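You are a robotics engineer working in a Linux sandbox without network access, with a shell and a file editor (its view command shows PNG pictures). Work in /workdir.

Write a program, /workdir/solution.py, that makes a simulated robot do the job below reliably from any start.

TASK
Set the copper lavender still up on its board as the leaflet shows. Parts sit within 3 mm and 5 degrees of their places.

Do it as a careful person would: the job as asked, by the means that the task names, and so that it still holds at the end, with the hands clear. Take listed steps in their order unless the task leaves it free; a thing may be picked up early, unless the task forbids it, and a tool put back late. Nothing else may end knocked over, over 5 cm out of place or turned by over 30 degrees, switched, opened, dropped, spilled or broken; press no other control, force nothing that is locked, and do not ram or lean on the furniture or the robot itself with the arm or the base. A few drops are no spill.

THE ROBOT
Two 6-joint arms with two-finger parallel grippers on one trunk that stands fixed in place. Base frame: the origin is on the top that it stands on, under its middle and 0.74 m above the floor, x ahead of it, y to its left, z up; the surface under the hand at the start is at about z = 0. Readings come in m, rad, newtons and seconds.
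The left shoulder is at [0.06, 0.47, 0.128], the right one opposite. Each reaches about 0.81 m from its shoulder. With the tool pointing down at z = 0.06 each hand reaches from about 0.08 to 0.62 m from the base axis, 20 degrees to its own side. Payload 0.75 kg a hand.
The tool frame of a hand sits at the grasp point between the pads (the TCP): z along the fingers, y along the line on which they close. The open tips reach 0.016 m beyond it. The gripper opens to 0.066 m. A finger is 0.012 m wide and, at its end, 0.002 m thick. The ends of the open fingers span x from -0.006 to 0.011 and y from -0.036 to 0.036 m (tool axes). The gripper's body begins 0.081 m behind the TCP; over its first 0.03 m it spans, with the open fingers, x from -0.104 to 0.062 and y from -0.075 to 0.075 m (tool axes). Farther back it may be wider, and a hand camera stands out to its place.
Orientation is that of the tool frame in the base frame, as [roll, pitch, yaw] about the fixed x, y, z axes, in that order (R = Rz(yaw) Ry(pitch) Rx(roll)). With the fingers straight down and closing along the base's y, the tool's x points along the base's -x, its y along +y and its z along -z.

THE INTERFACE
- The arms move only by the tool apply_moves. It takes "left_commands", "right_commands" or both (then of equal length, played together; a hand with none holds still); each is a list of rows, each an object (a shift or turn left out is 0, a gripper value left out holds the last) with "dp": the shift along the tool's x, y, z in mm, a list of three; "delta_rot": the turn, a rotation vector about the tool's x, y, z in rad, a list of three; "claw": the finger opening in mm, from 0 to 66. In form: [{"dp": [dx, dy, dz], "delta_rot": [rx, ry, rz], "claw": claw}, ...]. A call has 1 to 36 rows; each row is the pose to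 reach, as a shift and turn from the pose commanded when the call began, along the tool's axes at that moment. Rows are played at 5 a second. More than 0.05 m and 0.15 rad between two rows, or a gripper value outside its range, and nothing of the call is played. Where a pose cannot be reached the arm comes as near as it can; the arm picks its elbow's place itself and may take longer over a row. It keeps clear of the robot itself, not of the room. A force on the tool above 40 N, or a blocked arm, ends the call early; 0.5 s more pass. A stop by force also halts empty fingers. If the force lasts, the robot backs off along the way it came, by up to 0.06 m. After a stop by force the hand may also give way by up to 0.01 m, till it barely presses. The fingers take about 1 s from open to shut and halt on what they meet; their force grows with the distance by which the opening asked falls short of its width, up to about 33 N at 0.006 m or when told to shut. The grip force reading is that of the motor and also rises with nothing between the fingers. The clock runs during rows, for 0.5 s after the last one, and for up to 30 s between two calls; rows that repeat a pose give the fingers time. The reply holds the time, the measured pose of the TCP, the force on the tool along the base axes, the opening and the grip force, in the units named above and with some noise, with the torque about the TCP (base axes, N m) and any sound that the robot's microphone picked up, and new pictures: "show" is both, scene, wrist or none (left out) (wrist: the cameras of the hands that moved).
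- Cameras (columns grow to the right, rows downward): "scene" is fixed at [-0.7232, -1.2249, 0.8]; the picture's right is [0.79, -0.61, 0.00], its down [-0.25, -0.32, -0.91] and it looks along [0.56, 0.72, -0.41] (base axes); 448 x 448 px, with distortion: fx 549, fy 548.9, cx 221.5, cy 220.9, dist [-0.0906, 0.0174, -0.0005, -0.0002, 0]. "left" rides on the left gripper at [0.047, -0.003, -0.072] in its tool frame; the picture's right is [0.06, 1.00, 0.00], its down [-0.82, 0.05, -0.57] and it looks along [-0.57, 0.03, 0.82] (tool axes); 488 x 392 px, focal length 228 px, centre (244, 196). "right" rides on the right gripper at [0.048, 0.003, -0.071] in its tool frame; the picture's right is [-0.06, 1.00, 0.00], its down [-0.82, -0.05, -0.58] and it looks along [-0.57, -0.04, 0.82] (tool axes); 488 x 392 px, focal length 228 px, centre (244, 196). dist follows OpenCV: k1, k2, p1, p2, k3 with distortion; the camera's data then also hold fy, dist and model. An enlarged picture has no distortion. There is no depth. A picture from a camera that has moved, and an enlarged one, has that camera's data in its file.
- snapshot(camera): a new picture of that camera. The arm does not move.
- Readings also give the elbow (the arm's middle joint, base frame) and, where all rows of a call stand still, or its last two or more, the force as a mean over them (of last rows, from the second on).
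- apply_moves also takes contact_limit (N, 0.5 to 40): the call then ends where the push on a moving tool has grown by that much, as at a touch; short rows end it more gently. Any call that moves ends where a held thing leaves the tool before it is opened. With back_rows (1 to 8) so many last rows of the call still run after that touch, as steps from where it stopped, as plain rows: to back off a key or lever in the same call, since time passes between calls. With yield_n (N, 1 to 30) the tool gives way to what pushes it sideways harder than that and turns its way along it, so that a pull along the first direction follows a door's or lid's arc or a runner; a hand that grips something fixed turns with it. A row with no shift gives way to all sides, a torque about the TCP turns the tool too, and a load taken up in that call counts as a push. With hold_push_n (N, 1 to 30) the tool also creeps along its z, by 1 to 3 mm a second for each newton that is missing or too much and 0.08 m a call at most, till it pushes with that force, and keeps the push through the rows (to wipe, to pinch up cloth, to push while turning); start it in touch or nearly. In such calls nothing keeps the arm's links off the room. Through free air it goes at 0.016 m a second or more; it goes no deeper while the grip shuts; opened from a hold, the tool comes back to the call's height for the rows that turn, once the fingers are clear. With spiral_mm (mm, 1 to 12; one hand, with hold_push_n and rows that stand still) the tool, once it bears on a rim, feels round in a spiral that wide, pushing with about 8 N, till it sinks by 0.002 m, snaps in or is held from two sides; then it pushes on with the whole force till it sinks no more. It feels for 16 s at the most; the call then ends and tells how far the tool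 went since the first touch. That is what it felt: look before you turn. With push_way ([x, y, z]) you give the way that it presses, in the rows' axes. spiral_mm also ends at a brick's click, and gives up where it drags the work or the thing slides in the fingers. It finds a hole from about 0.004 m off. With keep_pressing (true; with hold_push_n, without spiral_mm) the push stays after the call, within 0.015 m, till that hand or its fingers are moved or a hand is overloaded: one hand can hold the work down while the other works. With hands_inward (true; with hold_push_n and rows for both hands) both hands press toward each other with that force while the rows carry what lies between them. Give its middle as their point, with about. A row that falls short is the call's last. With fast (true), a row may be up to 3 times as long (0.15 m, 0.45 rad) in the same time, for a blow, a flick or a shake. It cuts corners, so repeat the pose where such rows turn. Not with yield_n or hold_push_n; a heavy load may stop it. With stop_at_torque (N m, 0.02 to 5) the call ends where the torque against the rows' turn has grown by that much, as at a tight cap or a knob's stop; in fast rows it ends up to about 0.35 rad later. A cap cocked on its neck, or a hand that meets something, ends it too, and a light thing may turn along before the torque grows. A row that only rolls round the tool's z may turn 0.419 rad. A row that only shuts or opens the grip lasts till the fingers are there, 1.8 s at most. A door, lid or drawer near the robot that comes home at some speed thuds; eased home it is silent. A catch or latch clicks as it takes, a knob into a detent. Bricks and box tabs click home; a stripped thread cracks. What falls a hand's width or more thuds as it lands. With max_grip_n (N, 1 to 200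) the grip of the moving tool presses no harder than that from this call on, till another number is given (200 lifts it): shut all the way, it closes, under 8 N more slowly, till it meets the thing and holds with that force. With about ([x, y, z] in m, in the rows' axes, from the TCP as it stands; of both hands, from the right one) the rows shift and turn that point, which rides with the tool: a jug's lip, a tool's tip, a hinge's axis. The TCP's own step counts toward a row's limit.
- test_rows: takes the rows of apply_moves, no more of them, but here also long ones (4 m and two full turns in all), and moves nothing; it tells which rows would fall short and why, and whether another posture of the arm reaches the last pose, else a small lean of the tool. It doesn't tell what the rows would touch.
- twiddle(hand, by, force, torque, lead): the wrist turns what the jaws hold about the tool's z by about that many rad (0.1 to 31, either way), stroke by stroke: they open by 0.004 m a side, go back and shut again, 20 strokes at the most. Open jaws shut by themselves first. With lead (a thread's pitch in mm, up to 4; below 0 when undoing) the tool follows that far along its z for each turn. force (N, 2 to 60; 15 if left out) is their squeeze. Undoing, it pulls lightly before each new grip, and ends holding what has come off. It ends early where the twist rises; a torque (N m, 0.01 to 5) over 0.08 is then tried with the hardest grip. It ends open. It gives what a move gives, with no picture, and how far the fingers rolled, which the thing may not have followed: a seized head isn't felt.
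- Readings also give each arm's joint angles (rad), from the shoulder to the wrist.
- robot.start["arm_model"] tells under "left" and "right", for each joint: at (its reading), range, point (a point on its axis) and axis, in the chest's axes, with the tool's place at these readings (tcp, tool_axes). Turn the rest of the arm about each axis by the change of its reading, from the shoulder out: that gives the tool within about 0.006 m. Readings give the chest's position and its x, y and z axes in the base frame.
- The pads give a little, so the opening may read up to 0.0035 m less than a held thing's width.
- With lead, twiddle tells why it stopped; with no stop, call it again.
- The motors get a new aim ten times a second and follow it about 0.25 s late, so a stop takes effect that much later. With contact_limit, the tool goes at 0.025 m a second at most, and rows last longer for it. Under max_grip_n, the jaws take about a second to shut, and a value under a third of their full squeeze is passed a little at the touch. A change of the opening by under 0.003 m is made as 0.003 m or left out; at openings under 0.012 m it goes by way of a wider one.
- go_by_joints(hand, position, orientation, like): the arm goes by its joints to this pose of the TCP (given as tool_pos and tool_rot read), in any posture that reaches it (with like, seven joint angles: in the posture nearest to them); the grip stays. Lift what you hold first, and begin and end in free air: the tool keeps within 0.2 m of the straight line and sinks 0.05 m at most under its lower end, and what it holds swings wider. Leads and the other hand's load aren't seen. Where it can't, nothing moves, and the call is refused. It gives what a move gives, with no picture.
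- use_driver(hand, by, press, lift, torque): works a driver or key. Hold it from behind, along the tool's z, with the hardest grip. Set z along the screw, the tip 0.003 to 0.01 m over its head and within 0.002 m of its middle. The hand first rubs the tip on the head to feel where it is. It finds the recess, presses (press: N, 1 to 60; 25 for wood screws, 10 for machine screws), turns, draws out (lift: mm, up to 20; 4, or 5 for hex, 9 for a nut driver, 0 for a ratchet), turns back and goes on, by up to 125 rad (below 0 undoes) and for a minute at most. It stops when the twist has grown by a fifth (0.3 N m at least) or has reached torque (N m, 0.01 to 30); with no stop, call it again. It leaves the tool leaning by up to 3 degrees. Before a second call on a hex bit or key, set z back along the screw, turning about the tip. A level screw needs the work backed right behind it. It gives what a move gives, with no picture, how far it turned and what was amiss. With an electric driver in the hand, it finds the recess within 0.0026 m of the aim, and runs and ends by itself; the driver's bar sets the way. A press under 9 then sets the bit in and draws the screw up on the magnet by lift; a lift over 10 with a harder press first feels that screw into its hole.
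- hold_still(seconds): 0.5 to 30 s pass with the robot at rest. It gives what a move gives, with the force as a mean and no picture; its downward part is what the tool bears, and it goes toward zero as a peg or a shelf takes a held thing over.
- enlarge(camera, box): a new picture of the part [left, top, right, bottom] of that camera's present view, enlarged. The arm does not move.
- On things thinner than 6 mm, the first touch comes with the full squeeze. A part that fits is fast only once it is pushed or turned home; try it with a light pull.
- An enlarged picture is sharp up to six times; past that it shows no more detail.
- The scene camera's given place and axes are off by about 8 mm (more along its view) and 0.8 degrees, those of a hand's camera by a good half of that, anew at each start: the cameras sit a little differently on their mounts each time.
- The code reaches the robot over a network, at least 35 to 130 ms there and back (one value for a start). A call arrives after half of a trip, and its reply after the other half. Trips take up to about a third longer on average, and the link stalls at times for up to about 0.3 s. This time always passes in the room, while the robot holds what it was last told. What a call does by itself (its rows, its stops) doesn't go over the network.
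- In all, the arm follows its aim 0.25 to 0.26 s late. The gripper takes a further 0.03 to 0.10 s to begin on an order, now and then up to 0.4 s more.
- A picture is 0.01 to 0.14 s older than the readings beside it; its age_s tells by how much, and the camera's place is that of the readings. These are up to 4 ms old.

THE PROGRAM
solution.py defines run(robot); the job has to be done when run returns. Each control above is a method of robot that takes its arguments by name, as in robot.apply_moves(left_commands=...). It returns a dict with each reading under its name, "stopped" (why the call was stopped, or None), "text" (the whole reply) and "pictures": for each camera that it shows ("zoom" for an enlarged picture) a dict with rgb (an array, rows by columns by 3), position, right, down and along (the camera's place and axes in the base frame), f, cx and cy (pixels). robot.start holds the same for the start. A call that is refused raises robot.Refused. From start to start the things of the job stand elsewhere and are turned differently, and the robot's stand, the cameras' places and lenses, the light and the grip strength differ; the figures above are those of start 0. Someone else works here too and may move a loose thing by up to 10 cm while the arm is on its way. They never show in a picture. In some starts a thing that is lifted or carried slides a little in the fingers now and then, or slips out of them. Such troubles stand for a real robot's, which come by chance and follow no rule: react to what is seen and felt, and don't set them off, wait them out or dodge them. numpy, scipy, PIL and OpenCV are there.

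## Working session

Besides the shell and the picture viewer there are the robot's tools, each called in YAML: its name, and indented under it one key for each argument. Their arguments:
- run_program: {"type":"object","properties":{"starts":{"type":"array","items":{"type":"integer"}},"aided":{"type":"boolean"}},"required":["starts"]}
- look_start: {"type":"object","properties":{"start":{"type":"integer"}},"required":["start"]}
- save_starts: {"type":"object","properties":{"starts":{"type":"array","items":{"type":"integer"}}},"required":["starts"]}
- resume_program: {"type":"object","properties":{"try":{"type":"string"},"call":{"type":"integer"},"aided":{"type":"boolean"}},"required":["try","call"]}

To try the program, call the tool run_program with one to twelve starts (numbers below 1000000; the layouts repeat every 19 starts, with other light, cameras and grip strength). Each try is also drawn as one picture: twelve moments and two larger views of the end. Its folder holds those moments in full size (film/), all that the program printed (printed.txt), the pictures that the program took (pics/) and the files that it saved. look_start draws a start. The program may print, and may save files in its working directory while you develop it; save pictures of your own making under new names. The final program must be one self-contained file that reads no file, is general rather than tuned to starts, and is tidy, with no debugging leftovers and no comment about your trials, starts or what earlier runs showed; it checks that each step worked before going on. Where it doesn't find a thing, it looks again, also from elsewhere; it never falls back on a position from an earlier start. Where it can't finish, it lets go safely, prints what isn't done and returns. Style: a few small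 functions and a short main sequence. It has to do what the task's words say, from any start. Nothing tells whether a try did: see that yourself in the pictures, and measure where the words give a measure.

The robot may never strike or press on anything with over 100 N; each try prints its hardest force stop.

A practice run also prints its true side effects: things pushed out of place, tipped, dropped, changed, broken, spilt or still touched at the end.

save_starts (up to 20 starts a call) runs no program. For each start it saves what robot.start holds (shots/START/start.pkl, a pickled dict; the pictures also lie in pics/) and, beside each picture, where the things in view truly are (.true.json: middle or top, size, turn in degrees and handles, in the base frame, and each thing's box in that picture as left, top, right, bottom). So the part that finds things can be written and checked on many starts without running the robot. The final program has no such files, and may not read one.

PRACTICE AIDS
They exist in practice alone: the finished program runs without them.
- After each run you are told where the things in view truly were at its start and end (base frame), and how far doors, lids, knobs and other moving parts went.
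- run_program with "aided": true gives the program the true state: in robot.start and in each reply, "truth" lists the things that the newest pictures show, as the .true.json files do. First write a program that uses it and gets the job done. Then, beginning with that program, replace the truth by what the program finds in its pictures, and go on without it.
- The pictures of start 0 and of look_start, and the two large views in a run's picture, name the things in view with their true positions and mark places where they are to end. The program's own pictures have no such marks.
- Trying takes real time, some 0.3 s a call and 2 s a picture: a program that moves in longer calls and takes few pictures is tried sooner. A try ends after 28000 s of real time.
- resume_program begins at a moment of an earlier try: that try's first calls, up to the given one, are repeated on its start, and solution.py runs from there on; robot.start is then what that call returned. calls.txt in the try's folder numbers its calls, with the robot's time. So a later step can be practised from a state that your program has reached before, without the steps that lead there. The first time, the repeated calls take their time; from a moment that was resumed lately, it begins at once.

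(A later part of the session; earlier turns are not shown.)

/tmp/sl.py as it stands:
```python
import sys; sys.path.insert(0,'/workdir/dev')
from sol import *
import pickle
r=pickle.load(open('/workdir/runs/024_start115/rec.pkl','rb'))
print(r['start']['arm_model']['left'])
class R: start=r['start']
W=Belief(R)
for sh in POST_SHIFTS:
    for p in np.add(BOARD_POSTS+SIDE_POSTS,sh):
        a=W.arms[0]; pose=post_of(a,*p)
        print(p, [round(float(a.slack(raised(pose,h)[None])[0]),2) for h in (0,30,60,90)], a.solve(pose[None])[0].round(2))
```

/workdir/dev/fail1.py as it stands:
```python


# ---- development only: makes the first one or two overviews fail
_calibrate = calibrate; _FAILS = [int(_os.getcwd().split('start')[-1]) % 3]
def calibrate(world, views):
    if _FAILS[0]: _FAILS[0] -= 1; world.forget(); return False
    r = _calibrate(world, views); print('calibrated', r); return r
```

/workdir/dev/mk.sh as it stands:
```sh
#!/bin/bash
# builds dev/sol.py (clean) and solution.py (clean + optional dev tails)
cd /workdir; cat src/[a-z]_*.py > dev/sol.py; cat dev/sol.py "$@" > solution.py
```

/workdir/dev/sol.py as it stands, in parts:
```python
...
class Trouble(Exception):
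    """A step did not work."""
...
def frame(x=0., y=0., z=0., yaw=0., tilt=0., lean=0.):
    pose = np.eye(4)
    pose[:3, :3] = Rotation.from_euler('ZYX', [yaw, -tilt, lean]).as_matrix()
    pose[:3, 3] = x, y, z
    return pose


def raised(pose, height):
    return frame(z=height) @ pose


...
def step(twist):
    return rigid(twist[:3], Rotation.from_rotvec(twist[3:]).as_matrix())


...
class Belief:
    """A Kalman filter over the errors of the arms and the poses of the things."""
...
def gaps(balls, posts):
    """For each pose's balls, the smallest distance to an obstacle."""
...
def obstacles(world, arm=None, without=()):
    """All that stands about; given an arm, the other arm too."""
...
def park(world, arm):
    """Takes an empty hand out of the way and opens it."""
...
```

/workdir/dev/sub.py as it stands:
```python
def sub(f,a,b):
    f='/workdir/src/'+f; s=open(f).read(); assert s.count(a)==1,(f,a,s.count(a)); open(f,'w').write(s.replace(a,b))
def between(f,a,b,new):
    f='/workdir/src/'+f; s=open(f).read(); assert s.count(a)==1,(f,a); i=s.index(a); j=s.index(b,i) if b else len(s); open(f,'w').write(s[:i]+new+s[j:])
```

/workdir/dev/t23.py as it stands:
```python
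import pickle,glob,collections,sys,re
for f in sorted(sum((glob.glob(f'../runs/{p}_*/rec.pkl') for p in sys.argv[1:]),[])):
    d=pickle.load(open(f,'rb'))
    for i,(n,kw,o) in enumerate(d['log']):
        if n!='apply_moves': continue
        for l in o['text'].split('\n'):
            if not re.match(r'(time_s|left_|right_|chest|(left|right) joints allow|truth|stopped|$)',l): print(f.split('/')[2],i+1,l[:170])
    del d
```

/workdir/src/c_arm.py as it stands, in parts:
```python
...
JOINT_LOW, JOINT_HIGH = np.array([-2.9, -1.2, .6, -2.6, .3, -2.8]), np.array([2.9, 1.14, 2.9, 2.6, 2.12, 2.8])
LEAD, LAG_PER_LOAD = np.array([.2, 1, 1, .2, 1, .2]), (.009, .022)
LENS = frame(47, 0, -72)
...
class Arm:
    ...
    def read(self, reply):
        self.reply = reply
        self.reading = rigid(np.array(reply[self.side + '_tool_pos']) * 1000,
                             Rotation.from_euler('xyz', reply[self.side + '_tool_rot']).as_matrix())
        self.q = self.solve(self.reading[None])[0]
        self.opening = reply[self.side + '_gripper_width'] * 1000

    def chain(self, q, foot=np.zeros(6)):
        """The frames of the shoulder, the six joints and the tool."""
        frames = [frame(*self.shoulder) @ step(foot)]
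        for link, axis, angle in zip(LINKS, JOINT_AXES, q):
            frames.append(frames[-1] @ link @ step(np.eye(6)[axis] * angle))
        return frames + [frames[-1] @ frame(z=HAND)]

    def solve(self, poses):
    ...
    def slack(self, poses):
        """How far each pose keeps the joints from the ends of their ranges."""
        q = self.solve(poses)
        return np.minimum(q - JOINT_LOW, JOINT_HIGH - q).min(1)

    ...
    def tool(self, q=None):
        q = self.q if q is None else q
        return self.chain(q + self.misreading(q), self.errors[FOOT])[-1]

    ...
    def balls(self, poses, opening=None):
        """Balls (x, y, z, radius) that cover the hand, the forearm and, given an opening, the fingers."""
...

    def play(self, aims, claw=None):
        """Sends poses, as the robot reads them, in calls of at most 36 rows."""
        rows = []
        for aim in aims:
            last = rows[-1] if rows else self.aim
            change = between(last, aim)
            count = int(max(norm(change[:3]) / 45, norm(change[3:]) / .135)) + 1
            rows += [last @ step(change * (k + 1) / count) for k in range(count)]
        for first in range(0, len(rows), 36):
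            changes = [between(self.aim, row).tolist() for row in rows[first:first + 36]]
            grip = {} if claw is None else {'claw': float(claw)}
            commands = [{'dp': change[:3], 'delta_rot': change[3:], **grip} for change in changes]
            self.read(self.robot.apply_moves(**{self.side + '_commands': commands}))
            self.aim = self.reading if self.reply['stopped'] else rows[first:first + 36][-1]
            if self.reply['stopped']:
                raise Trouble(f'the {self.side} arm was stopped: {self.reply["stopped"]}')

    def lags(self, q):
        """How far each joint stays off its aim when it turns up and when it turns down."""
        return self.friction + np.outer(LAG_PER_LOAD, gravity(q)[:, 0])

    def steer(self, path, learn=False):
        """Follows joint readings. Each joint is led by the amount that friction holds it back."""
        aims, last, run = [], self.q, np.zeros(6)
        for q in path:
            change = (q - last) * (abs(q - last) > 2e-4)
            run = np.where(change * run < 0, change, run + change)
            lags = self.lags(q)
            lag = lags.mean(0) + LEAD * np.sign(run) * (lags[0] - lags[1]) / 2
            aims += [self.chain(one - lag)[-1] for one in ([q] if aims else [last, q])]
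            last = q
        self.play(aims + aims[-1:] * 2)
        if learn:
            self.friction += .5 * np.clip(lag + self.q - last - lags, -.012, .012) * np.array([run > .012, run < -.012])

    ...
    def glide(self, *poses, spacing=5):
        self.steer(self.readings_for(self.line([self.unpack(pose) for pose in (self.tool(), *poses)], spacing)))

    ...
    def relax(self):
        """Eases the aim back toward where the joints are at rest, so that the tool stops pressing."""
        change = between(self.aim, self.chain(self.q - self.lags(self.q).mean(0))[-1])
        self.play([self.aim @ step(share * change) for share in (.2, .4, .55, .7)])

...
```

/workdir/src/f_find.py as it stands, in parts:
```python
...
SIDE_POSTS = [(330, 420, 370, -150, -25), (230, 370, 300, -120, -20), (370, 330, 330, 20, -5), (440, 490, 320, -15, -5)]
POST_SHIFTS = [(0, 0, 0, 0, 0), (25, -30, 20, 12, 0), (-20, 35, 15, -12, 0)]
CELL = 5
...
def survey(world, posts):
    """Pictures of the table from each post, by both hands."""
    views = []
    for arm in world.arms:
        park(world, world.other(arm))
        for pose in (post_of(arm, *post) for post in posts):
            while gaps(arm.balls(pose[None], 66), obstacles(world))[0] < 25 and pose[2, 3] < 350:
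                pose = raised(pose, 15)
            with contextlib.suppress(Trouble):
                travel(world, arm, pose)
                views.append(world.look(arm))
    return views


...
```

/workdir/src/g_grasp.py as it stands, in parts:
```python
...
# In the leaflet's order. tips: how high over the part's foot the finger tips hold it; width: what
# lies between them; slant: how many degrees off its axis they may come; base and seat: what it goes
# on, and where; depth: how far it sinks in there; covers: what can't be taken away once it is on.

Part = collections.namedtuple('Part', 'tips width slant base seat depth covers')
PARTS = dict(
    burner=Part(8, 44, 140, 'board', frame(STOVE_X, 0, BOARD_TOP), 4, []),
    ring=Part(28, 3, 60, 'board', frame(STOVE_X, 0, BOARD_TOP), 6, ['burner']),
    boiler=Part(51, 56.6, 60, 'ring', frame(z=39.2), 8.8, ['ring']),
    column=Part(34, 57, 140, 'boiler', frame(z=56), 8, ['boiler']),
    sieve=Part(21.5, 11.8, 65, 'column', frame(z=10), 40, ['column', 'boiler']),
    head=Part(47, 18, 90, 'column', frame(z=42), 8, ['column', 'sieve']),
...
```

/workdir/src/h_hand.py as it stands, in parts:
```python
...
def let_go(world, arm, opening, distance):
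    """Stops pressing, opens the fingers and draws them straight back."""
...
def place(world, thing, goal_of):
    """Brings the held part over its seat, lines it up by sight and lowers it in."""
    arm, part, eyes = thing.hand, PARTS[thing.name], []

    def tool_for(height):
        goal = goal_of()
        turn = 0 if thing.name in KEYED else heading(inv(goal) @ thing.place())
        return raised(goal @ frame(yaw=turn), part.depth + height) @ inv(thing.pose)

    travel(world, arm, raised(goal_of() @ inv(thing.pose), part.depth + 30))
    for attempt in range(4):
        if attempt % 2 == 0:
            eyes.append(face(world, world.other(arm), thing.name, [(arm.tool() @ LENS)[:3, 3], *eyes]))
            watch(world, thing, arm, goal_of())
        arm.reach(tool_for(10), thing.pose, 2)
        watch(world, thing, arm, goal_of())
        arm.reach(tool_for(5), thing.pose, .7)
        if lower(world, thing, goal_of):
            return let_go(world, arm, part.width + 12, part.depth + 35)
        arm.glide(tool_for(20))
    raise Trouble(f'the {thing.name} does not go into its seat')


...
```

```bash
cd /workdir/dev; python3 - <<'E'
from sub import *
sub('c_arm.py',"LEAD, LAG_PER_LOAD =","STOP_LOW, STOP_HIGH = np.array([-3, -1.75, .25, -3, .1, -3]), np.array([3, 1.2, 3.05, 3, 2.18, 3])\nLEAD, LAG_PER_LOAD =")
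between('c_arm.py',"    def play(self","    def lags(",'''    def bounded(self, q):
        """The pose for these joint angles, as near as the joints' stops allow."""
        return self.chain(np.clip(q, STOP_LOW, STOP_HIGH))[-1]

    def play(self, aims, claw=None):
        """Sends poses, as the robot reads them, in calls of at most 36 rows."""
        rows = []
        for aim in aims:
            last = rows[-1] if rows else self.aim
            change = between(last, aim)
            count = int(max(norm(change[:3]) / 45, norm(change[3:]) / .135)) + 1
            rows += [last @ step(change * (k + 1) / count) for k in range(count)]
        for first in range(0, len(rows), 36):
            changes = [between(self.aim, row).tolist() for row in rows[first:first + 36]]
            grip = {} if claw is None else {'claw': float(claw)}
            commands = [{'dp': change[:3], 'delta_rot': change[3:], **grip} for change in changes]
            self.read(self.robot.apply_moves(**{self.side + '_commands': commands}))
            self.aim = self.reading if self.reply['stopped'] else rows[first:first + 36][-1]
            if self.reply['stopped']:
                raise Trouble(f'the {self.side} arm was stopped: {self.reply["stopped"]}')
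            if 'out of reach' in self.reply['text']:
                self.anchor()
                raise Trouble(f'the {self.side} arm cannot reach that far')

    def resting_aim(self):
        """The aim with which the arm stays where it is and presses on nothing."""
        return self.bounded(self.q - self.lags(self.q).mean(0))

    def anchor(self):
        """Gives the robot a known aim again, after a row that fell short."""
        self.aim = self.resting_aim()
        with contextlib.suppress(self.robot.Refused):
            self.read(self.robot.go_by_joints(
                hand=self.side, position=(self.aim[:3, 3] / 1000).tolist(), like=self.reply[self.side + '_joint angles'],
                orientation=Rotation.from_matrix(self.aim[:3, :3]).as_euler('xyz').tolist()))

''')
sub('c_arm.py',"aims += [self.chain(one - lag)[-1] for one","aims += [self.bounded(one - lag) for one")
sub('c_arm.py',"change = between(self.aim, self.chain(self.q - self.lags(self.q).mean(0))[-1])","change = between(self.aim, self.resting_aim())")
sub('c_arm.py',"""        \"\"\"Eases the aim back toward where the joints are at rest, so that the tool stops pressing.\"\"\"""","""        \"\"\"Eases the aim back, so that the tool stops pressing.\"\"\"""")
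sub('c_arm.py',"self.friction += .5 * np.clip(lag + self.q - last - lags, -.012, .012) * np.array([run > .012, run < -.012])",
 "lag = self.q - self.solve(self.aim[None])[0]\n            self.friction += .5 * np.clip(lag - lags, -.012, .012) * np.array([run > .012, run < -.012])")
sub('f_find.py',"POST_SHIFTS = [(0, 0, 0, 0, 0), (25, -30, 20, 12, 0), (-20, 35, 15, -12, 0)]","POST_SHIFTS = [(0, 0, 0, 0, 0), (-20, 35, 10, -12, 0), (15, 25, -10, 12, 4)]")
sub('f_find.py',"""            while gaps(arm.balls(pose[None], 66), obstacles(world))[0] < 25 and pose[2, 3] < 350:
""","""            while gaps(arm.balls(pose[None], 66), obstacles(world))[0] < 25 and arm.slack(raised(pose, 15)[None])[0] > 0:
""")
sub('g_grasp.py',"""# lies between them; slant: how many degrees off its axis they may come; base and seat: what it goes
# on, and where; depth: how far it sinks in there; covers: what can't be taken away once it is on.""",
"""# lies between them; slant: how many degrees off its axis they may come; base and seat: what it goes
# on, and where; depth: how far it sinks in there; covers: what can't be taken away once it is on.""")
sub('g_grasp.py',"sieve=Part(21.5,","sieve=Part(23.5,")
sub('h_hand.py',"""    arm, part, eyes = thing.hand, PARTS[thing.name], []
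""","""    arm, part, eyes = thing.hand, PARTS[thing.name], []
    opening = part.width + (7 if thing.name == 'sieve' else 12)  # inside the column the fingers have little room
""")
sub('h_hand.py',"return let_go(world, arm, part.width + 12, part.depth + 35)","return let_go(world, arm, opening, part.depth + 35)")
E
cd ..; bash dev/mk.sh; python3 /tmp/sl.py | tail -27
cat > dev/reachtest.py <<'E'


def run(robot):
    np.set_printoptions(precision=2, suppress=True, linewidth=200)
    world = Belief(robot)
    for arm in world.arms:
        park(world, arm)
        print(arm.side, 'parked', between(arm.resting_aim(), arm.aim) * [1, 1, 1, 57, 57, 57])
        start = arm.aim
        try:
            arm.play([frame(x=30 * k, z=25 * k) @ start for k in range(1, 12)] + [start])
        except Trouble as t:
            print(t, arm.reply['text'][:150].replace('\n', ' '), arm.q)
        print('after', between(arm.resting_aim(), arm.aim) * [1, 1, 1, 57, 57, 57])
        park(world, arm)
        print('parked', between(arm.resting_aim(), arm.aim) * [1, 1, 1, 57, 57, 57], arm.tool()[:3, 3])
        try:
            arm.play([frame(z=25 * k) @ arm.aim for k in range(1, 12)])
        except Trouble as t:
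            print(t, arm.reply['text'][:150].replace('\n', ' '), arm.q)
        park(world, arm)
        print('parked', between(arm.resting_aim(), arm.aim) * [1, 1, 1, 57, 57, 57], arm.tool()[:3, 3])
        arm.glide(raised(arm.tool(), 250))
        print('bounded', between(arm.resting_aim(), arm.aim) * [1, 1, 1, 57, 57, 57], arm.q)
        park(world, arm)
        print('parked', between(arm.resting_aim(), arm.aim) * [1, 1, 1, 57, 57, 57], arm.tool()[:3, 3])
E
bash dev/mk.sh dev/reachtest.py
```

```text
[230  70 300   0   0] [0.18, 0.02, -0.4, -0.4] [-1.17  0.33  0.87  0.    1.94 -1.17]
[300 210 290 -80   5] [0.43, 0.32, 0.2, 0.07] [-0.8  -0.05  1.42 -0.05  1.69  0.59]
[240 110 230 -15   0] [0.5, 0.4, 0.29, 0.17] [-1.11  0.15  1.38 -0.    1.62 -0.85]
[290 270 240 -65  22] [0.8, 0.79, 0.69, 0.59] [-0.59 -0.4   1.98 -0.21  1.24  0.58]
[ 410  160  270 -130    8] [0.2, -0.05, -0.4, -0.4] [-0.67  0.45  0.8  -0.15  1.89  1.56]
[ 330  420  370 -150  -25] [0.4, 0.3, 0.2, 0.08] [-0.44 -0.38  1.53  0.36  1.72  2.28]
[ 230  370  300 -120  -20] [0.23, 0.14, 0.04, -0.05] [-0.86 -0.47  1.82  0.35  1.89  1.32]
[370 330 330  20  -5] [0.13, 0.01, -0.14, -0.4] [-0.39  0.04  1.18 -0.06  1.99 -0.76]
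[440 490 320 -15  -5] [0.1, -0.05, -0.25, -0.41] [0.04 0.2  1.   0.03 2.02 0.31]
[210 105 310 -12   0] [0.22, 0.09, -0.08, -0.4] [-1.18  0.17  1.07  0.    1.9  -0.97]
[280 245 300 -92   5] [0.39, 0.28, 0.17, 0.05] [-0.76 -0.16  1.51 -0.07  1.73  0.84]
[220 145 240 -27   0] [0.51, 0.41, 0.3, 0.18] [-1.11  0.01  1.52  0.    1.61 -0.64]
[270 305 250 -77  22] [0.72, 0.65, 0.56, 0.46] [-0.44 -0.48  2.01 -0.3   1.38  0.92]
[ 390  195  280 -142    8] [0.24, 0.1, -0.09, -0.4] [-0.63  0.31  0.99 -0.14  1.88  1.8 ]
[ 310  455  380 -162  -25] [0.14, 0.12, 0.09, 0.06] [-0.24 -0.5   1.58  0.22  1.68  2.66]
[ 210  405  310 -132  -20] [0.22, 0.13, 0.05, -0.04] [-0.84 -0.63  1.89  0.37  1.9   1.58]
[350 365 340   8  -5] [0.1, -0.02, -0.16, -0.35] [-0.32 -0.05  1.25 -0.04  2.02 -0.48]
[420 525 330 -27  -5] [0.09, -0.04, -0.23, -0.44] [0.12 0.14 1.05 0.05 2.03 0.62]
[245  95 290  12   4] [0.28, 0.16, -0.01, -0.4] [-1.15  0.23  1.06  0.07  1.84 -1.34]
[315 235 280 -68   9] [0.54, 0.44, 0.33, 0.21] [-0.7  -0.12  1.55 -0.07  1.58  0.48]
[255 135 220  -3   4] [0.6, 0.5, 0.39, 0.28] [-1.07  0.07  1.51  0.06  1.52 -1.02]
[305 295 230 -53  26] [0.74, 0.74, 0.75, 0.71] [-0.5  -0.46  2.08 -0.2   1.12  0.48]
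[ 425  185  260 -118   12] [0.33, 0.17, -0.12, -0.4] [-0.57  0.38  0.95 -0.21  1.79  1.44]
[ 345  445  360 -138  -21] [0.36, 0.26, 0.15, 0.03] [-0.3  -0.31  1.49  0.32  1.76  2.2 ]
[ 245  395  290 -108  -16] [0.27, 0.17, 0.08, -0.02] [-0.65 -0.47  1.84  0.27  1.85  1.3 ]
[385 355 320  32  -1] [0.23, 0.11, -0.03, -0.21] [-0.33  0.01  1.25 -0.01  1.89 -0.9 ]
[455 515 310  -3  -1] [0.19, 0.06, -0.13, -0.4] [0.11 0.2  1.03 0.   1.93 0.17]
```

run_program:
  starts: [115]
  aided: true

```text
start 115: the program ran to its end; ended at 53 s after 20 calls; force stops 0; side effects: none; picture: runs/025_start115/film.png
truly, at the start (base frame, m): spirit burner middle [0.374, 0.455, 0.016], turned 91.0 degrees; iron stove ring middle [0.225, 0.3, 0.024], turned 140.0 degrees; copper boiler middle [0.379, 0.351, 0.032], turned 102.0 degrees; copper column middle [0.25, 0.459, 0.025], turned 76.0 degrees; copper onion head middle [0.669, 0.422, 0.031], turned 57.0 degrees; blue glass flask middle [0.182, -0.088, 0.02], turned -89.0 degrees; copper cooler middle [0.159, 0.108, 0.046], turned 40.0 degrees; swan neck pipe middle [0.399, -0.245, 0.077], turned -65.0 degrees; pipe holder middle [0.399, -0.245, 0.045], turned -65.0 degrees
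truly, at the end (base frame, m): spirit burner middle [0.374, 0.455, 0.016], turned 91.0 degrees; iron stove ring middle [0.225, 0.3, 0.024], turned 140.0 degrees; copper boiler middle [0.379, 0.351, 0.032], turned 102.0 degrees; copper column middle [0.25, 0.459, 0.025], turned 76.0 degrees; copper onion head middle [0.669, 0.422, 0.031], turned 57.0 degrees; blue glass flask middle [0.182, -0.088, 0.02], turned -89.0 degrees; copper cooler middle [0.159, 0.108, 0.046], turned 40.0 degrees; swan neck pipe middle [0.399, -0.245, 0.077], turned -65.0 degrees; pipe holder middle [0.399, -0.245, 0.045], turned -65.0 degrees
left parked [ 2.91  1.76 -4.86  0.04 -0.76 -0.06]
the left arm cannot reach that far time_s: 4.4 left_tool_pos: [0.4152, 0.4313, 0.3938] left_tool_rot: [-3.14, 0.028, 2.965] left_force: [2.3, -0.4, 4.2] left_torque: [0.08, 0.3, 0.08] l [-0.11  0.18  0.74 -0.    2.19  0.07]
after [ 1.71  0.04  0.77  0.01  0.34 -0.  ]
parked [ 3.15 -1.06 -2.68 -0.06 -0.98  0.16] [301.3 430.7 287.3]
the left arm cannot reach that far time_s: 9.2 left_tool_pos: [0.3, 0.4296, 0.4109] left_tool_rot: [3.14, 0.019, 2.969] left_force: [-0.5, -1.2, 2.3] left_torque: [0.12, 0.3, 0.07] left [-0.17 -0.21  1.15  0.    2.18  0.01]
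parked [ 3.66 -0.32 -2.04  0.22 -0.7   0.16] [301.5 430.2 289.1]
bounded [ 1.33 -0.29 -4.01 -0.14 -0.47 -0.03] [-0.16  0.18  0.24  0.01  2.19  0.02]
parked [ 3.41 -0.87 -3.22  0.11 -0.87 -0.28] [300.7 430.4 287.8]
right parked [ 1.74  1.01 -4.58  0.06 -0.7  -0.06]
the right arm cannot reach that far time_s: 30.8 left_tool_pos: [0.3002, 0.4304, 0.2873] left_tool_rot: [3.14, -0.004, 2.962] left_force: [7.3, -1.4, 5.4] left_torque: [0.12, 0.25, 0.02] [ 0.11  0.18  0.74  0.    2.19 -0.06]
after [ 1.51  0.27 -0.06  0.02  0.14 -0.  ]
parked [ 3.27  1.   -3.69  0.   -0.79  0.01] [ 301.8 -430.6  285.7]
the right arm cannot reach that far time_s: 35.5 left_tool_pos: [0.3, 0.4305, 0.2871] left_tool_rot: [3.14, -0.004, 2.962] left_force: [6.0, -0.6, 3.4] left_torque: [0.06, 0.19, -0.03] l [ 0.17 -0.2   1.14  0.    2.19 -0.  ]
parked [ 2.72 -0.48 -2.68  0.05 -0.77  0.  ] [ 300.3 -429.7  288.5]
bounded [-0.67 -0.31  1.26  0.27  0.08  0.  ] [ 0.16  0.17  0.26  0.01  2.18 -0.01]
parked [ 1.99  0.92 -1.27 -0.06 -0.87  0.15] [ 299.4 -430.9  290.9]
```

```bash
cd /workdir; bash dev/mk.sh dev/log.py dev/fail1.py dev/rec.py; df -h . | tail -1; du -sh runs
```

```text
/dev/vda        252G   14G   68G  17% /
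12G	runs
```

run_program:
  starts: [115,118,106,69,85,91,104,110,87,116,119,122]
  aided: true

```text
start 115: the program ran to its end; ended at 682 s after 342 calls; force stops 0; side effects: none; picture: runs/026_start115/film.png
truly, at the start (base frame, m): spirit burner middle [0.374, 0.455, 0.016], turned 91.0 degrees; iron stove ring middle [0.225, 0.3, 0.024], turned 140.0 degrees; copper boiler middle [0.379, 0.351, 0.032], turned 102.0 degrees; copper column middle [0.25, 0.459, 0.025], turned 76.0 degrees; copper onion head middle [0.669, 0.422, 0.031], turned 57.0 degrees; blue glass flask middle [0.182, -0.088, 0.02], turned -89.0 degrees; copper cooler middle [0.159, 0.108, 0.046], turned 40.0 degrees; swan neck pipe middle [0.399, -0.245, 0.077], turned -65.0 degrees; pipe holder middle [0.399, -0.245, 0.045], turned -65.0 degrees
truly, at the end (base frame, m): spirit burner middle [0.371, 0.196, 0.03], turned 112.0 degrees; iron stove ring middle [0.371, 0.195, 0.038], turned 138.0 degrees; copper boiler middle [0.371, 0.195, 0.085], turned 83.0 degrees; copper column middle [0.371, 0.195, 0.134], turned 38.0 degrees; copper onion head middle [0.37, 0.195, 0.182], turned 17.0 degrees; blue glass flask middle [0.371, -0.016, 0.034], turned -69.0 degrees; copper cooler middle [0.37, 0.034, 0.108], turned -90.0 degrees; swan neck pipe middle [0.37, 0.125, 0.201], turned -90.0 degrees; pipe holder middle [0.399, -0.245, 0.045], turned -65.0 degrees
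calibrated True
the still is set up
real s 690 cpu 39 calls 342

start 118: the program ran to its end; ended at 699 s after 355 calls; force stops 0; side effects: none; picture: runs/026_start118/film.png
truly, at the start (base frame, m): iron stove ring middle [0.252, 0.457, 0.024], turned -19.0 degrees; copper boiler middle [0.176, 0.141, 0.032], turned -85.0 degrees; copper column middle [0.37, 0.488, 0.025], turned -43.0 degrees; lavender sieve middle [0.256, 0.322, 0.017], turned 34.0 degrees; copper onion head middle [0.408, 0.387, 0.031], turned 162.0 degrees; blue glass flask middle [0.115, 0.038, 0.02], turned -11.0 degrees; copper cooler middle [0.464, 0.056, 0.046], turned 91.0 degrees; swan neck pipe middle [0.447, -0.174, 0.077], turned -125.0 degrees; pipe holder middle [0.447, -0.174, 0.045], turned -125.0 degrees
truly, at the end (base frame, m): iron stove ring middle [0.32, 0.195, 0.038], turned -67.0 degrees; copper boiler middle [0.32, 0.194, 0.085], turned -64.0 degrees; copper column middle [0.319, 0.195, 0.134], turned -91.0 degrees; copper onion head middle [0.319, 0.195, 0.182], turned 123.0 degrees; blue glass flask middle [0.32, -0.016, 0.034], turned 9.0 degrees; copper cooler middle [0.32, 0.035, 0.108], turned -91.0 degrees; swan neck pipe middle [0.319, 0.125, 0.201], turned -89.0 degrees; pipe holder middle [0.447, -0.174, 0.045], turned -125.0 degrees
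calibrated True
the still is set up
real s 707 cpu 39 calls 355

start 106: the program ran to its end; ended at 752 s after 366 calls; force stops 0; side effects: none; picture: runs/026_start106/film.png
truly, at the start (base frame, m): spirit burner middle [0.503, 0.026, 0.016], turned 49.0 degrees; iron stove ring middle [0.23, 0.221, 0.024], turned 36.0 degrees; copper boiler middle [0.247, 0.071, 0.032], turned -127.0 degrees; copper column middle [0.532, 0.273, 0.025], turned -142.0 degrees; lavender sieve middle [0.506, -0.081, 0.017], turned 80.0 degrees; copper onion head middle [0.421, 0.158, 0.031], turned 100.0 degrees; blue glass flask middle [0.538, -0.413, 0.02], turned -139.0 degrees; copper cooler middle [0.221, -0.193, 0.046], turned 173.0 degrees; swan neck pipe middle [0.383, -0.408, 0.077], turned -62.0 degrees; pipe holder middle [0.383, -0.408, 0.045], turned -62.0 degrees; leaflet middle [0.704, -0.057, 0.133], turned -89.0 degrees
truly, at the end (base frame, m): spirit burner middle [0.369, -0.006, 0.03], turned 26.0 degrees; iron stove ring middle [0.369, -0.005, 0.038], turned 5.0 degrees; copper boiler middle [0.369, -0.005, 0.085], turned -139.0 degrees; copper column middle [0.369, -0.005, 0.134], turned 180.0 degrees; copper onion head middle [0.369, -0.005, 0.182], turned 81.0 degrees; blue glass flask middle [0.371, -0.217, 0.034], turned -59.0 degrees; copper cooler middle [0.37, -0.166, 0.108], turned -90.0 degrees; swan neck pipe middle [0.369, -0.075, 0.201], turned -90.0 degrees; pipe holder middle [0.383, -0.408, 0.045], turned -62.0 degrees
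calibrated True
the still is set up
real s 764 cpu 43 calls 366

start 69: the program ran to its end; ended at 673 s after 335 calls; force stops 0; side effects: none; picture: runs/026_start69/film.png
truly, at the start (base frame, m): spirit burner middle [0.225, 0.282, 0.016], turned 4.0 degrees; iron stove ring middle [0.097, 0.164, 0.024], turned 80.0 degrees; copper boiler middle [0.517, 0.097, 0.032], turned 39.0 degrees; copper column middle [0.366, 0.268, 0.025], turned -83.0 degrees; lavender sieve middle [0.594, 0.261, 0.017], turned -95.0 degrees; copper onion head middle [0.189, 0.014, 0.031], turned -12.0 degrees; blue glass flask middle [0.244, -0.26, 0.02], turned -168.0 degrees; copper cooler middle [0.192, -0.104, 0.046], turned 33.0 degrees; swan neck pipe middle [0.49, -0.395, 0.077], turned -120.0 degrees; pipe holder middle [0.49, -0.395, 0.045], turned -120.0 degrees; leaflet middle [0.714, -0.094, 0.133], turned -91.0 degrees
truly, at the end (base frame, m): spirit burner middle [0.37, 0.044, 0.03], turned 4.0 degrees; iron stove ring middle [0.37, 0.045, 0.038], turned 87.0 degrees; copper boiler middle [0.369, 0.044, 0.085], turned 33.0 degrees; copper column middle [0.37, 0.044, 0.134], turned -90.0 degrees; copper onion head middle [0.37, 0.044, 0.182], turned 8.0 degrees; blue glass flask middle [0.37, -0.168, 0.034], turned -129.0 degrees; copper cooler middle [0.37, -0.116, 0.108], turned -91.0 degrees; swan neck pipe middle [0.37, -0.026, 0.201], turned -90.0 degrees; pipe holder middle [0.489, -0.394, 0.045], turned -121.0 degrees
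calibrated True
the ring is not where it was
the still is set up
real s 686 cpu 40 calls 335

start 85: the program ran to its end; ended at 803 s after 400 calls; force stops 0; side effects: none; picture: runs/026_start85/film.png
truly, at the start (base frame, m): spirit burner middle [0.274, 0.255, 0.016], turned 25.0 degrees; iron stove ring middle [0.039, 0.229, 0.024], turned 170.0 degrees; copper boiler middle [0.434, 0.196, 0.032], turned -59.0 degrees; copper column middle [0.458, 0.365, 0.025], turned -96.0 degrees; lavender sieve middle [0.447, 0.018, 0.017], turned -25.0 degrees; copper onion head middle [0.151, 0.331, 0.031], turned 68.0 degrees; blue glass flask middle [0.161, -0.158, 0.02], turned -165.0 degrees; copper cooler middle [0.265, -0.387, 0.046], turned 23.0 degrees; swan neck pipe middle [0.408, -0.328, 0.077], turned -105.0 degrees; pipe holder middle [0.408, -0.328, 0.045], turned -105.0 degrees; leaflet middle [0.634, 0.007, 0.133], turned -86.0 degrees
truly, at the end (base frame, m): spirit burner middle [0.321, 0.094, 0.03], turned 14.0 degrees; iron stove ring middle [0.32, 0.094, 0.038], turned -151.0 degrees; copper boiler middle [0.32, 0.094, 0.085], turned -66.0 degrees; copper column middle [0.32, 0.095, 0.134], turned -138.0 degrees; copper onion head middle [0.32, 0.094, 0.182], turned 59.0 degrees; blue glass flask middle [0.319, -0.117, 0.034], turned -146.0 degrees; copper cooler middle [0.32, -0.066, 0.108], turned -90.0 degrees; swan neck pipe middle [0.32, 0.025, 0.201], turned -90.0 degrees; pipe holder middle [0.405, -0.328, 0.045], turned -105.0 degrees
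calibrated True
the left arm was stopped: stopped in row 8 (left hand): the held thing left the tool; the commanded pose is now the measured one
the still is set up
real s 790 cpu 43 calls 400

start 91: the program ran to its end; ended at 674 s after 351 calls; force stops 0; side effects: none; picture: runs/026_start91/film.png
truly, at the start (base frame, m): spirit burner middle [0.232, -0.019, 0.016], turned 6.0 degrees; iron stove ring middle [0.18, 0.346, 0.024], turned -10.0 degrees; copper boiler middle [0.199, 0.187, 0.032], turned -29.0 degrees; copper column middle [0.301, 0.307, 0.025], turned 31.0 degrees; lavender sieve middle [0.524, 0.063, 0.017], turned -37.0 degrees; copper onion head middle [0.461, 0.366, 0.031], turned -132.0 degrees; blue glass flask middle [0.122, -0.034, 0.02], turned 126.0 degrees; copper cooler middle [0.349, -0.177, 0.046], turned 21.0 degrees; swan neck pipe middle [0.488, -0.258, 0.077], turned -103.0 degrees; pipe holder middle [0.488, -0.258, 0.045], turned -103.0 degrees; leaflet middle [0.694, 0.072, 0.133], turned -91.0 degrees
truly, at the end (base frame, m): spirit burner middle [0.37, 0.144, 0.03], turned 25.0 degrees; iron stove ring middle [0.371, 0.145, 0.038], turned -1.0 degrees; copper boiler middle [0.371, 0.145, 0.085], turned -20.0 degrees; copper column middle [0.371, 0.145, 0.134], turned 8.0 degrees; copper onion head middle [0.371, 0.144, 0.182], turned -176.0 degrees; blue glass flask middle [0.37, -0.067, 0.034], turned 117.0 degrees; copper cooler middle [0.369, -0.016, 0.108], turned -91.0 degrees; swan neck pipe middle [0.37, 0.075, 0.201], turned -90.0 degrees; pipe holder middle [0.487, -0.257, 0.045], turned -103.0 degrees
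calibrated True
the left arm was stopped: stopped in row 10 (left hand): the held thing left the tool; the commanded pose is now the measured one
the still is set up
real s 693 cpu 40 calls 351

start 104: the program ran to its end; ended at 708 s after 361 calls; force stops 0; side effects: none; picture: runs/026_start104/film.png
truly, at the start (base frame, m): spirit burner middle [0.274, 0.255, 0.016], turned 25.0 degrees; iron stove ring middle [0.039, 0.229, 0.024], turned 170.0 degrees; copper boiler middle [0.434, 0.196, 0.032], turned -59.0 degrees; copper column middle [0.458, 0.365, 0.025], turned -96.0 degrees; lavender sieve middle [0.447, 0.018, 0.017], turned -25.0 degrees; copper onion head middle [0.151, 0.331, 0.031], turned 68.0 degrees; blue glass flask middle [0.161, -0.158, 0.02], turned -165.0 degrees; copper cooler middle [0.265, -0.387, 0.046], turned 23.0 degrees; swan neck pipe middle [0.408, -0.328, 0.077], turned -105.0 degrees; pipe holder middle [0.408, -0.328, 0.045], turned -105.0 degrees; leaflet middle [0.634, 0.007, 0.133], turned -86.0 degrees
truly, at the end (base frame, m): spirit burner middle [0.321, 0.094, 0.03], turned 15.0 degrees; iron stove ring middle [0.32, 0.095, 0.038], turned -147.0 degrees; copper boiler middle [0.32, 0.095, 0.085], turned -68.0 degrees; copper column middle [0.321, 0.094, 0.134], turned -147.0 degrees; copper onion head middle [0.321, 0.095, 0.182], turned 78.0 degrees; blue glass flask middle [0.32, -0.116, 0.034], turned -146.0 degrees; copper cooler middle [0.32, -0.066, 0.108], turned -90.0 degrees; swan neck pipe middle [0.321, 0.025, 0.201], turned -90.0 degrees; pipe holder middle [0.407, -0.328, 0.045], turned -105.0 degrees
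calibrated True
the still is set up
real s 720 cpu 41 calls 361

start 110: the program ran to its end; ended at 747 s after 384 calls; force stops 0; side effects: none; picture: runs/026_start110/film.png
truly, at the start (base frame, m): spirit burner middle [0.232, -0.019, 0.016], turned 6.0 degrees; iron stove ring middle [0.18, 0.346, 0.024], turned -10.0 degrees; copper boiler middle [0.199, 0.187, 0.032], turned -29.0 degrees; copper column middle [0.301, 0.307, 0.025], turned 31.0 degrees; lavender sieve middle [0.524, 0.063, 0.017], turned -37.0 degrees; copper onion head middle [0.461, 0.366, 0.031], turned -132.0 degrees; blue glass flask middle [0.122, -0.034, 0.02], turned 126.0 degrees; copper cooler middle [0.349, -0.177, 0.046], turned 21.0 degrees; swan neck pipe middle [0.488, -0.258, 0.077], turned -103.0 degrees; pipe holder middle [0.488, -0.258, 0.045], turned -103.0 degrees; leaflet middle [0.694, 0.072, 0.133], turned -91.0 degrees
truly, at the end (base frame, m): spirit burner middle [0.371, 0.144, 0.03], turned 25.0 degrees; iron stove ring middle [0.371, 0.144, 0.038], turned 1.0 degrees; copper boiler middle [0.371, 0.144, 0.085], turned -19.0 degrees; copper column middle [0.371, 0.144, 0.134], turned 11.0 degrees; copper onion head middle [0.37, 0.144, 0.182], turned -170.0 degrees; blue glass flask middle [0.371, -0.067, 0.034], turned 116.0 degrees; copper cooler middle [0.37, -0.016, 0.108], turned -90.0 degrees; swan neck pipe middle [0.37, 0.074, 0.201], turned -90.0 degrees; pipe holder middle [0.487, -0.258, 0.045], turned -103.0 degrees
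calibrated True
the still is set up
real s 742 cpu 41 calls 384

start 87: the program ran to its end; ended at 664 s after 338 calls; force stops 0; side effects: none; picture: runs/026_start87/film.png
truly, at the start (base frame, m): spirit burner middle [0.503, 0.026, 0.016], turned 49.0 degrees; iron stove ring middle [0.23, 0.221, 0.024], turned 36.0 degrees; copper boiler middle [0.247, 0.071, 0.032], turned -127.0 degrees; copper column middle [0.532, 0.273, 0.025], turned -142.0 degrees; lavender sieve middle [0.506, -0.081, 0.017], turned 80.0 degrees; copper onion head middle [0.421, 0.158, 0.031], turned 100.0 degrees; blue glass flask middle [0.538, -0.413, 0.02], turned -139.0 degrees; copper cooler middle [0.221, -0.193, 0.046], turned 173.0 degrees; swan neck pipe middle [0.383, -0.408, 0.077], turned -62.0 degrees; pipe holder middle [0.383, -0.408, 0.045], turned -62.0 degrees; leaflet middle [0.704, -0.057, 0.133], turned -89.0 degrees
truly, at the end (base frame, m): spirit burner middle [0.37, -0.006, 0.03], turned 28.0 degrees; iron stove ring middle [0.369, -0.004, 0.038], turned 53.0 degrees; copper boiler middle [0.369, -0.004, 0.085], turned -138.0 degrees; copper column middle [0.369, -0.004, 0.134], turned 179.0 degrees; copper onion head middle [0.369, -0.003, 0.182], turned 71.0 degrees; blue glass flask middle [0.37, -0.217, 0.034], turned -58.0 degrees; copper cooler middle [0.37, -0.165, 0.108], turned -90.0 degrees; swan neck pipe middle [0.369, -0.074, 0.201], turned -90.0 degrees; pipe holder middle [0.383, -0.408, 0.045], turned -62.0 degrees
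calibrated True
the head is not where it was
the still is set up
real s 673 cpu 40 calls 338

start 116: the program ran to its end; ended at 728 s after 369 calls; force stops 0; side effects: none; picture: runs/026_start116/film.png
truly, at the start (base frame, m): spirit burner middle [0.124, -0.054, 0.016], turned 117.0 degrees; iron stove ring middle [0.205, 0.239, 0.024], turned 22.0 degrees; copper boiler middle [0.16, 0.104, 0.032], turned 69.0 degrees; copper column middle [0.311, 0.32, 0.025], turned -95.0 degrees; lavender sieve middle [0.365, 0.236, 0.017], turned -137.0 degrees; copper onion head middle [0.415, 0.473, 0.031], turned -152.0 degrees; blue glass flask middle [0.124, -0.178, 0.02], turned -105.0 degrees; copper cooler middle [0.574, -0.277, 0.046], turned -36.0 degrees; swan neck pipe middle [0.373, -0.35, 0.077], turned -105.0 degrees; pipe holder middle [0.373, -0.35, 0.045], turned -105.0 degrees; leaflet middle [0.535, 0.08, 0.133], turned -87.0 degrees
truly, at the end (base frame, m): iron stove ring middle [0.27, 0.095, 0.038], turned 14.0 degrees; copper boiler middle [0.27, 0.094, 0.085], turned 88.0 degrees; copper column middle [0.271, 0.094, 0.134], turned -125.0 degrees; copper onion head middle [0.271, 0.095, 0.182], turned 150.0 degrees; blue glass flask middle [0.27, -0.117, 0.034], turned -95.0 degrees; copper cooler middle [0.27, -0.065, 0.108], turned -90.0 degrees; swan neck pipe middle [0.27, 0.025, 0.201], turned -90.0 degrees; pipe holder middle [0.372, -0.35, 0.045], turned -105.0 degrees
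calibrated True
the still is set up
real s 732 cpu 41 calls 369

start 119: the program ran to its end; ended at 831 s after 413 calls; force stops 0; side effects: none; picture: runs/026_start119/film.png
truly, at the start (base frame, m): spirit burner middle [0.224, 0.34, 0.016], turned 82.0 degrees; iron stove ring middle [0.125, 0.065, 0.024], turned 178.0 degrees; copper boiler middle [0.518, 0.08, 0.032], turned 115.0 degrees; copper column middle [0.34, 0.26, 0.025], turned 99.0 degrees; lavender sieve middle [0.366, 0.38, 0.017], turned -54.0 degrees; copper onion head middle [0.549, 0.333, 0.031], turned 93.0 degrees; blue glass flask middle [0.203, -0.052, 0.02], turned -45.0 degrees; copper cooler middle [0.272, -0.253, 0.046], turned -103.0 degrees; swan neck pipe middle [0.455, -0.292, 0.077], turned -107.0 degrees; pipe holder middle [0.455, -0.292, 0.045], turned -107.0 degrees; leaflet middle [0.704, -0.099, 0.133], turned -88.0 degrees
truly, at the end (base frame, m): iron stove ring middle [0.37, 0.045, 0.038], turned -153.0 degrees; copper boiler middle [0.37, 0.044, 0.085], turned 103.0 degrees; copper column middle [0.37, 0.045, 0.134], turned 88.0 degrees; copper onion head middle [0.37, 0.045, 0.182], turned 60.0 degrees; blue glass flask middle [0.37, -0.166, 0.034], turned -24.0 degrees; copper cooler middle [0.37, -0.115, 0.108], turned -89.0 degrees; swan neck pipe middle [0.37, -0.025, 0.201], turned -90.0 degrees; pipe holder middle [0.454, -0.292, 0.045], turned -107.0 degrees
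calibrated True
the sieve is not where it was
the still is set up
real s 828 cpu 45 calls 413

start 122: the program ran to its end; ended at 784 s after 377 calls; force stops 0; side effects: none; picture: runs/026_start122/film.png
truly, at the start (base frame, m): spirit burner middle [0.286, 0.396, 0.016], turned 161.0 degrees; iron stove ring middle [0.143, 0.298, 0.024], turned 86.0 degrees; copper boiler middle [0.376, 0.212, 0.032], turned 149.0 degrees; copper column middle [0.178, 0.17, 0.025], turned 21.0 degrees; lavender sieve middle [0.448, 0.352, 0.017], turned -50.0 degrees; copper onion head middle [0.441, -0.095, 0.031], turned -163.0 degrees; blue glass flask middle [0.105, -0.016, 0.02], turned -161.0 degrees; copper cooler middle [0.126, -0.195, 0.046], turned 179.0 degrees; swan neck pipe middle [0.309, -0.381, 0.077], turned -89.0 degrees; leaflet middle [0.643, -0.133, 0.133], turned -88.0 degrees; pipe holder middle [0.309, -0.381, 0.045], turned -89.0 degrees
truly, at the end (base frame, m): spirit burner middle [0.321, 0.044, 0.03], turned 121.0 degrees; iron stove ring middle [0.32, 0.045, 0.038], turned 86.0 degrees; copper boiler middle [0.321, 0.045, 0.085], turned 127.0 degrees; copper column middle [0.321, 0.045, 0.134], turned 30.0 degrees; copper onion head middle [0.32, 0.045, 0.182], turned -137.0 degrees; blue glass flask middle [0.321, -0.167, 0.034], turned -102.0 degrees; copper cooler middle [0.32, -0.115, 0.108], turned -90.0 degrees; swan neck pipe middle [0.32, -0.025, 0.201], turned -90.0 degrees; pipe holder middle [0.307, -0.38, 0.045], turned -89.0 degrees
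calibrated True
the still is set up
real s 792 cpu 43 calls 377
```

```bash
cd /workdir/dev; python3 t23.py 026 | head; cd ../runs; grep -h -E "TRUTH|!!|STOP" 026_*/log.txt | cut -c1-170 | head -70; grep -h "seated sieve" 026_*/log.txt | cut -c1-100
```

```text
234   TRUTH sieve [366. 380.  17.] -> [350. 476.  17.] -58.0 {'tilt': 0, 'foot_top_z': [0.0, 0.034]}
236   !! pick Trouble('the sieve is not where it was')
236   !! move_part Trouble('the sieve is not where it was')
272   TRUTH head [320.  46. 185.] -> [320.  46. 182.] -137.0 {'tilt': 0, 'foot_top_z': [0.151, 0.213]}
73   TRUTH ring [ 97. 164.  24.] -> [183. 127.  24.] 78.0 {'tilt': 0, 'foot_top_z': [0.0, 0.048]}
76   !! pick Trouble('the ring is not where it was')
76   !! move_part Trouble('the ring is not where it was')
198   TRUTH column [370.  44. 134.] -> [369.  44. 139.] -90.0 {'tilt': 5, 'foot_top_z': [0.111, 0.167]}
199   TRUTH column [369.  44. 139.] -> [370.  44. 134.] -90.0 {'tilt': 0, 'foot_top_z': [0.109, 0.159]}
140   STOP stopped in row 8 (left hand): the held thing left the tool; the commanded pose is now the measured one [419.16 174.86 161.43] [array([417.21, 177.29,  93.44])]
140   !! place Trouble('the left arm was stopped: stopped in row 8 (left hand): the held thing left the tool; the commanded pose is now the measured one')
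140   !! move_part Trouble('the left arm was stopped: stopped in row 8 (left hand): the held thing left the tool; the commanded pose is now the measured one')
157   TRUTH boiler [449. 242.  32.] -> [455. 261.  32.] -44.0 {'tilt': 0, 'foot_top_z': [0.0, 0.064]}
265   TRUTH column [322.  92. 135.] -> [320.  95. 134.] -138.0 {'tilt': 0, 'foot_top_z': [0.109, 0.159]}
265   TRUTH sieve [322.  91. 137.] -> [320.  94. 136.] -20.0 {'tilt': 0, 'foot_top_z': [0.119, 0.153]}
371   TRUTH holder [ 408. -328.   45.] -> [ 405. -328.   45.] -105.0 {'tilt': 0, 'foot_top_z': [0.0, 0.089]}
42   TRUTH head [421. 158.  31.] -> [423. 254.  31.] 100.0 {'tilt': 0, 'foot_top_z': [0.0, 0.062]}
201   !! pick Trouble('the head is not where it was')
201   !! move_part Trouble('the head is not where it was')
189   STOP stopped in row 10 (left hand): the held thing left the tool; the commanded pose is now the measured one [515.62  66.86  73.31] [array([518.79,  64.53,  31.09])
189   !! pick Trouble('the left arm was stopped: stopped in row 10 (left hand): the held thing left the tool; the commanded pose is now the measured one')
189   !! move_part Trouble('the left arm was stopped: stopped in row 10 (left hand): the held thing left the tool; the commanded pose is now the measured one')
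341   TRUTH sieve [373. 143. 138.] -> [371. 146. 136.] -48.0 {'tilt': 0, 'foot_top_z': [0.119, 0.153]}
225   seated sieve True [ 2.   -1.43  0.48] [-0.2 -0.5  0. ] support 12.0
230   seated sieve True [ 1.89  1.28 -0.49] [ 0.8 -0.9 -0. ] support 
228   seated sieve True [1.37 0.18 1.04] [ 0.8 -1.4 -0. ] support 7.7
233   seated sieve True [ 0.14 -0.08 -0.21] [-0.3 -1.   0. ] support 
241   seated sieve True [ 2.09 -2.07  0.76] [ 0.2 -0.3 -0. ] support 11.8
246   seated sieve True [ 2.36 -0.41 -0.42] [ 1.3 -1.1 -0. ] support 
201   seated sieve True [ 0.33 -0.28  0.78] [ 0.3 -0.  -0. ] support 17.2
206   seated sieve True [-0.06  0.51 -0.5 ] [1.3 1.1 0. ] support 
231   seated sieve True [ 0.32 -0.02  0.42] [ 0.3 -0.5 -0. ] support 10.6
236   seated sieve True [ 0.8   1.65 -0.37] [ 2.1 -0.4 -0. ] support 
210   seated sieve True [ 0.81 -0.88  0.61] [ 0. -1. -0.] support 18.5
215   seated sieve True [-0.03  0.08 -0.21] [1.4 0.8 0. ] support 
275   seated sieve True [-0.45 -0.29  0.95] [ 0.7 -0.9 -0. ] support 5.3
280   seated sieve True [ 0.38  0.88 -0.18] [ 0.2 -0.9 -0. ] support 
240   seated sieve True [ 0.22 -0.92  0.83] [ 0.2 -1.3 -0. ] support 8.1
245   seated sieve True [ 0.19 -0.58 -0.31] [ 1.  -1.5 -0. ] support 
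200   seated sieve True [-0.28 -0.7   0.67] [-0.9 -2.   0. ] support 6.8
205   seated sieve True [-0.03  0.47 -0.3 ] [ 0.8 -1.8 -0. ] support 
263   seated sieve True [ 2.48 -4.87  1.4 ] [-1.2 -1.2  0. ] support 18.3
268   seated sieve True [ 5.57 -0.49 -3.04] [ 1.1 -0.3 -0. ] support 
190   seated sieve True [ 0.52 -0.27  0.98] [ 0.2 -0.6 -0. ] support 6.2
195   seated sieve True [ 0.19  0.75 -0.51] [ 1.1 -0.5 -0. ] support 
220   seated sieve True [ 2.43 -0.74  0.69] [ 0.1 -0.6 -0. ] support 11.9
225   seated sieve True [ 2.5  -0.03 -0.37] [ 0.5 -1.1 -0. ] support 
```

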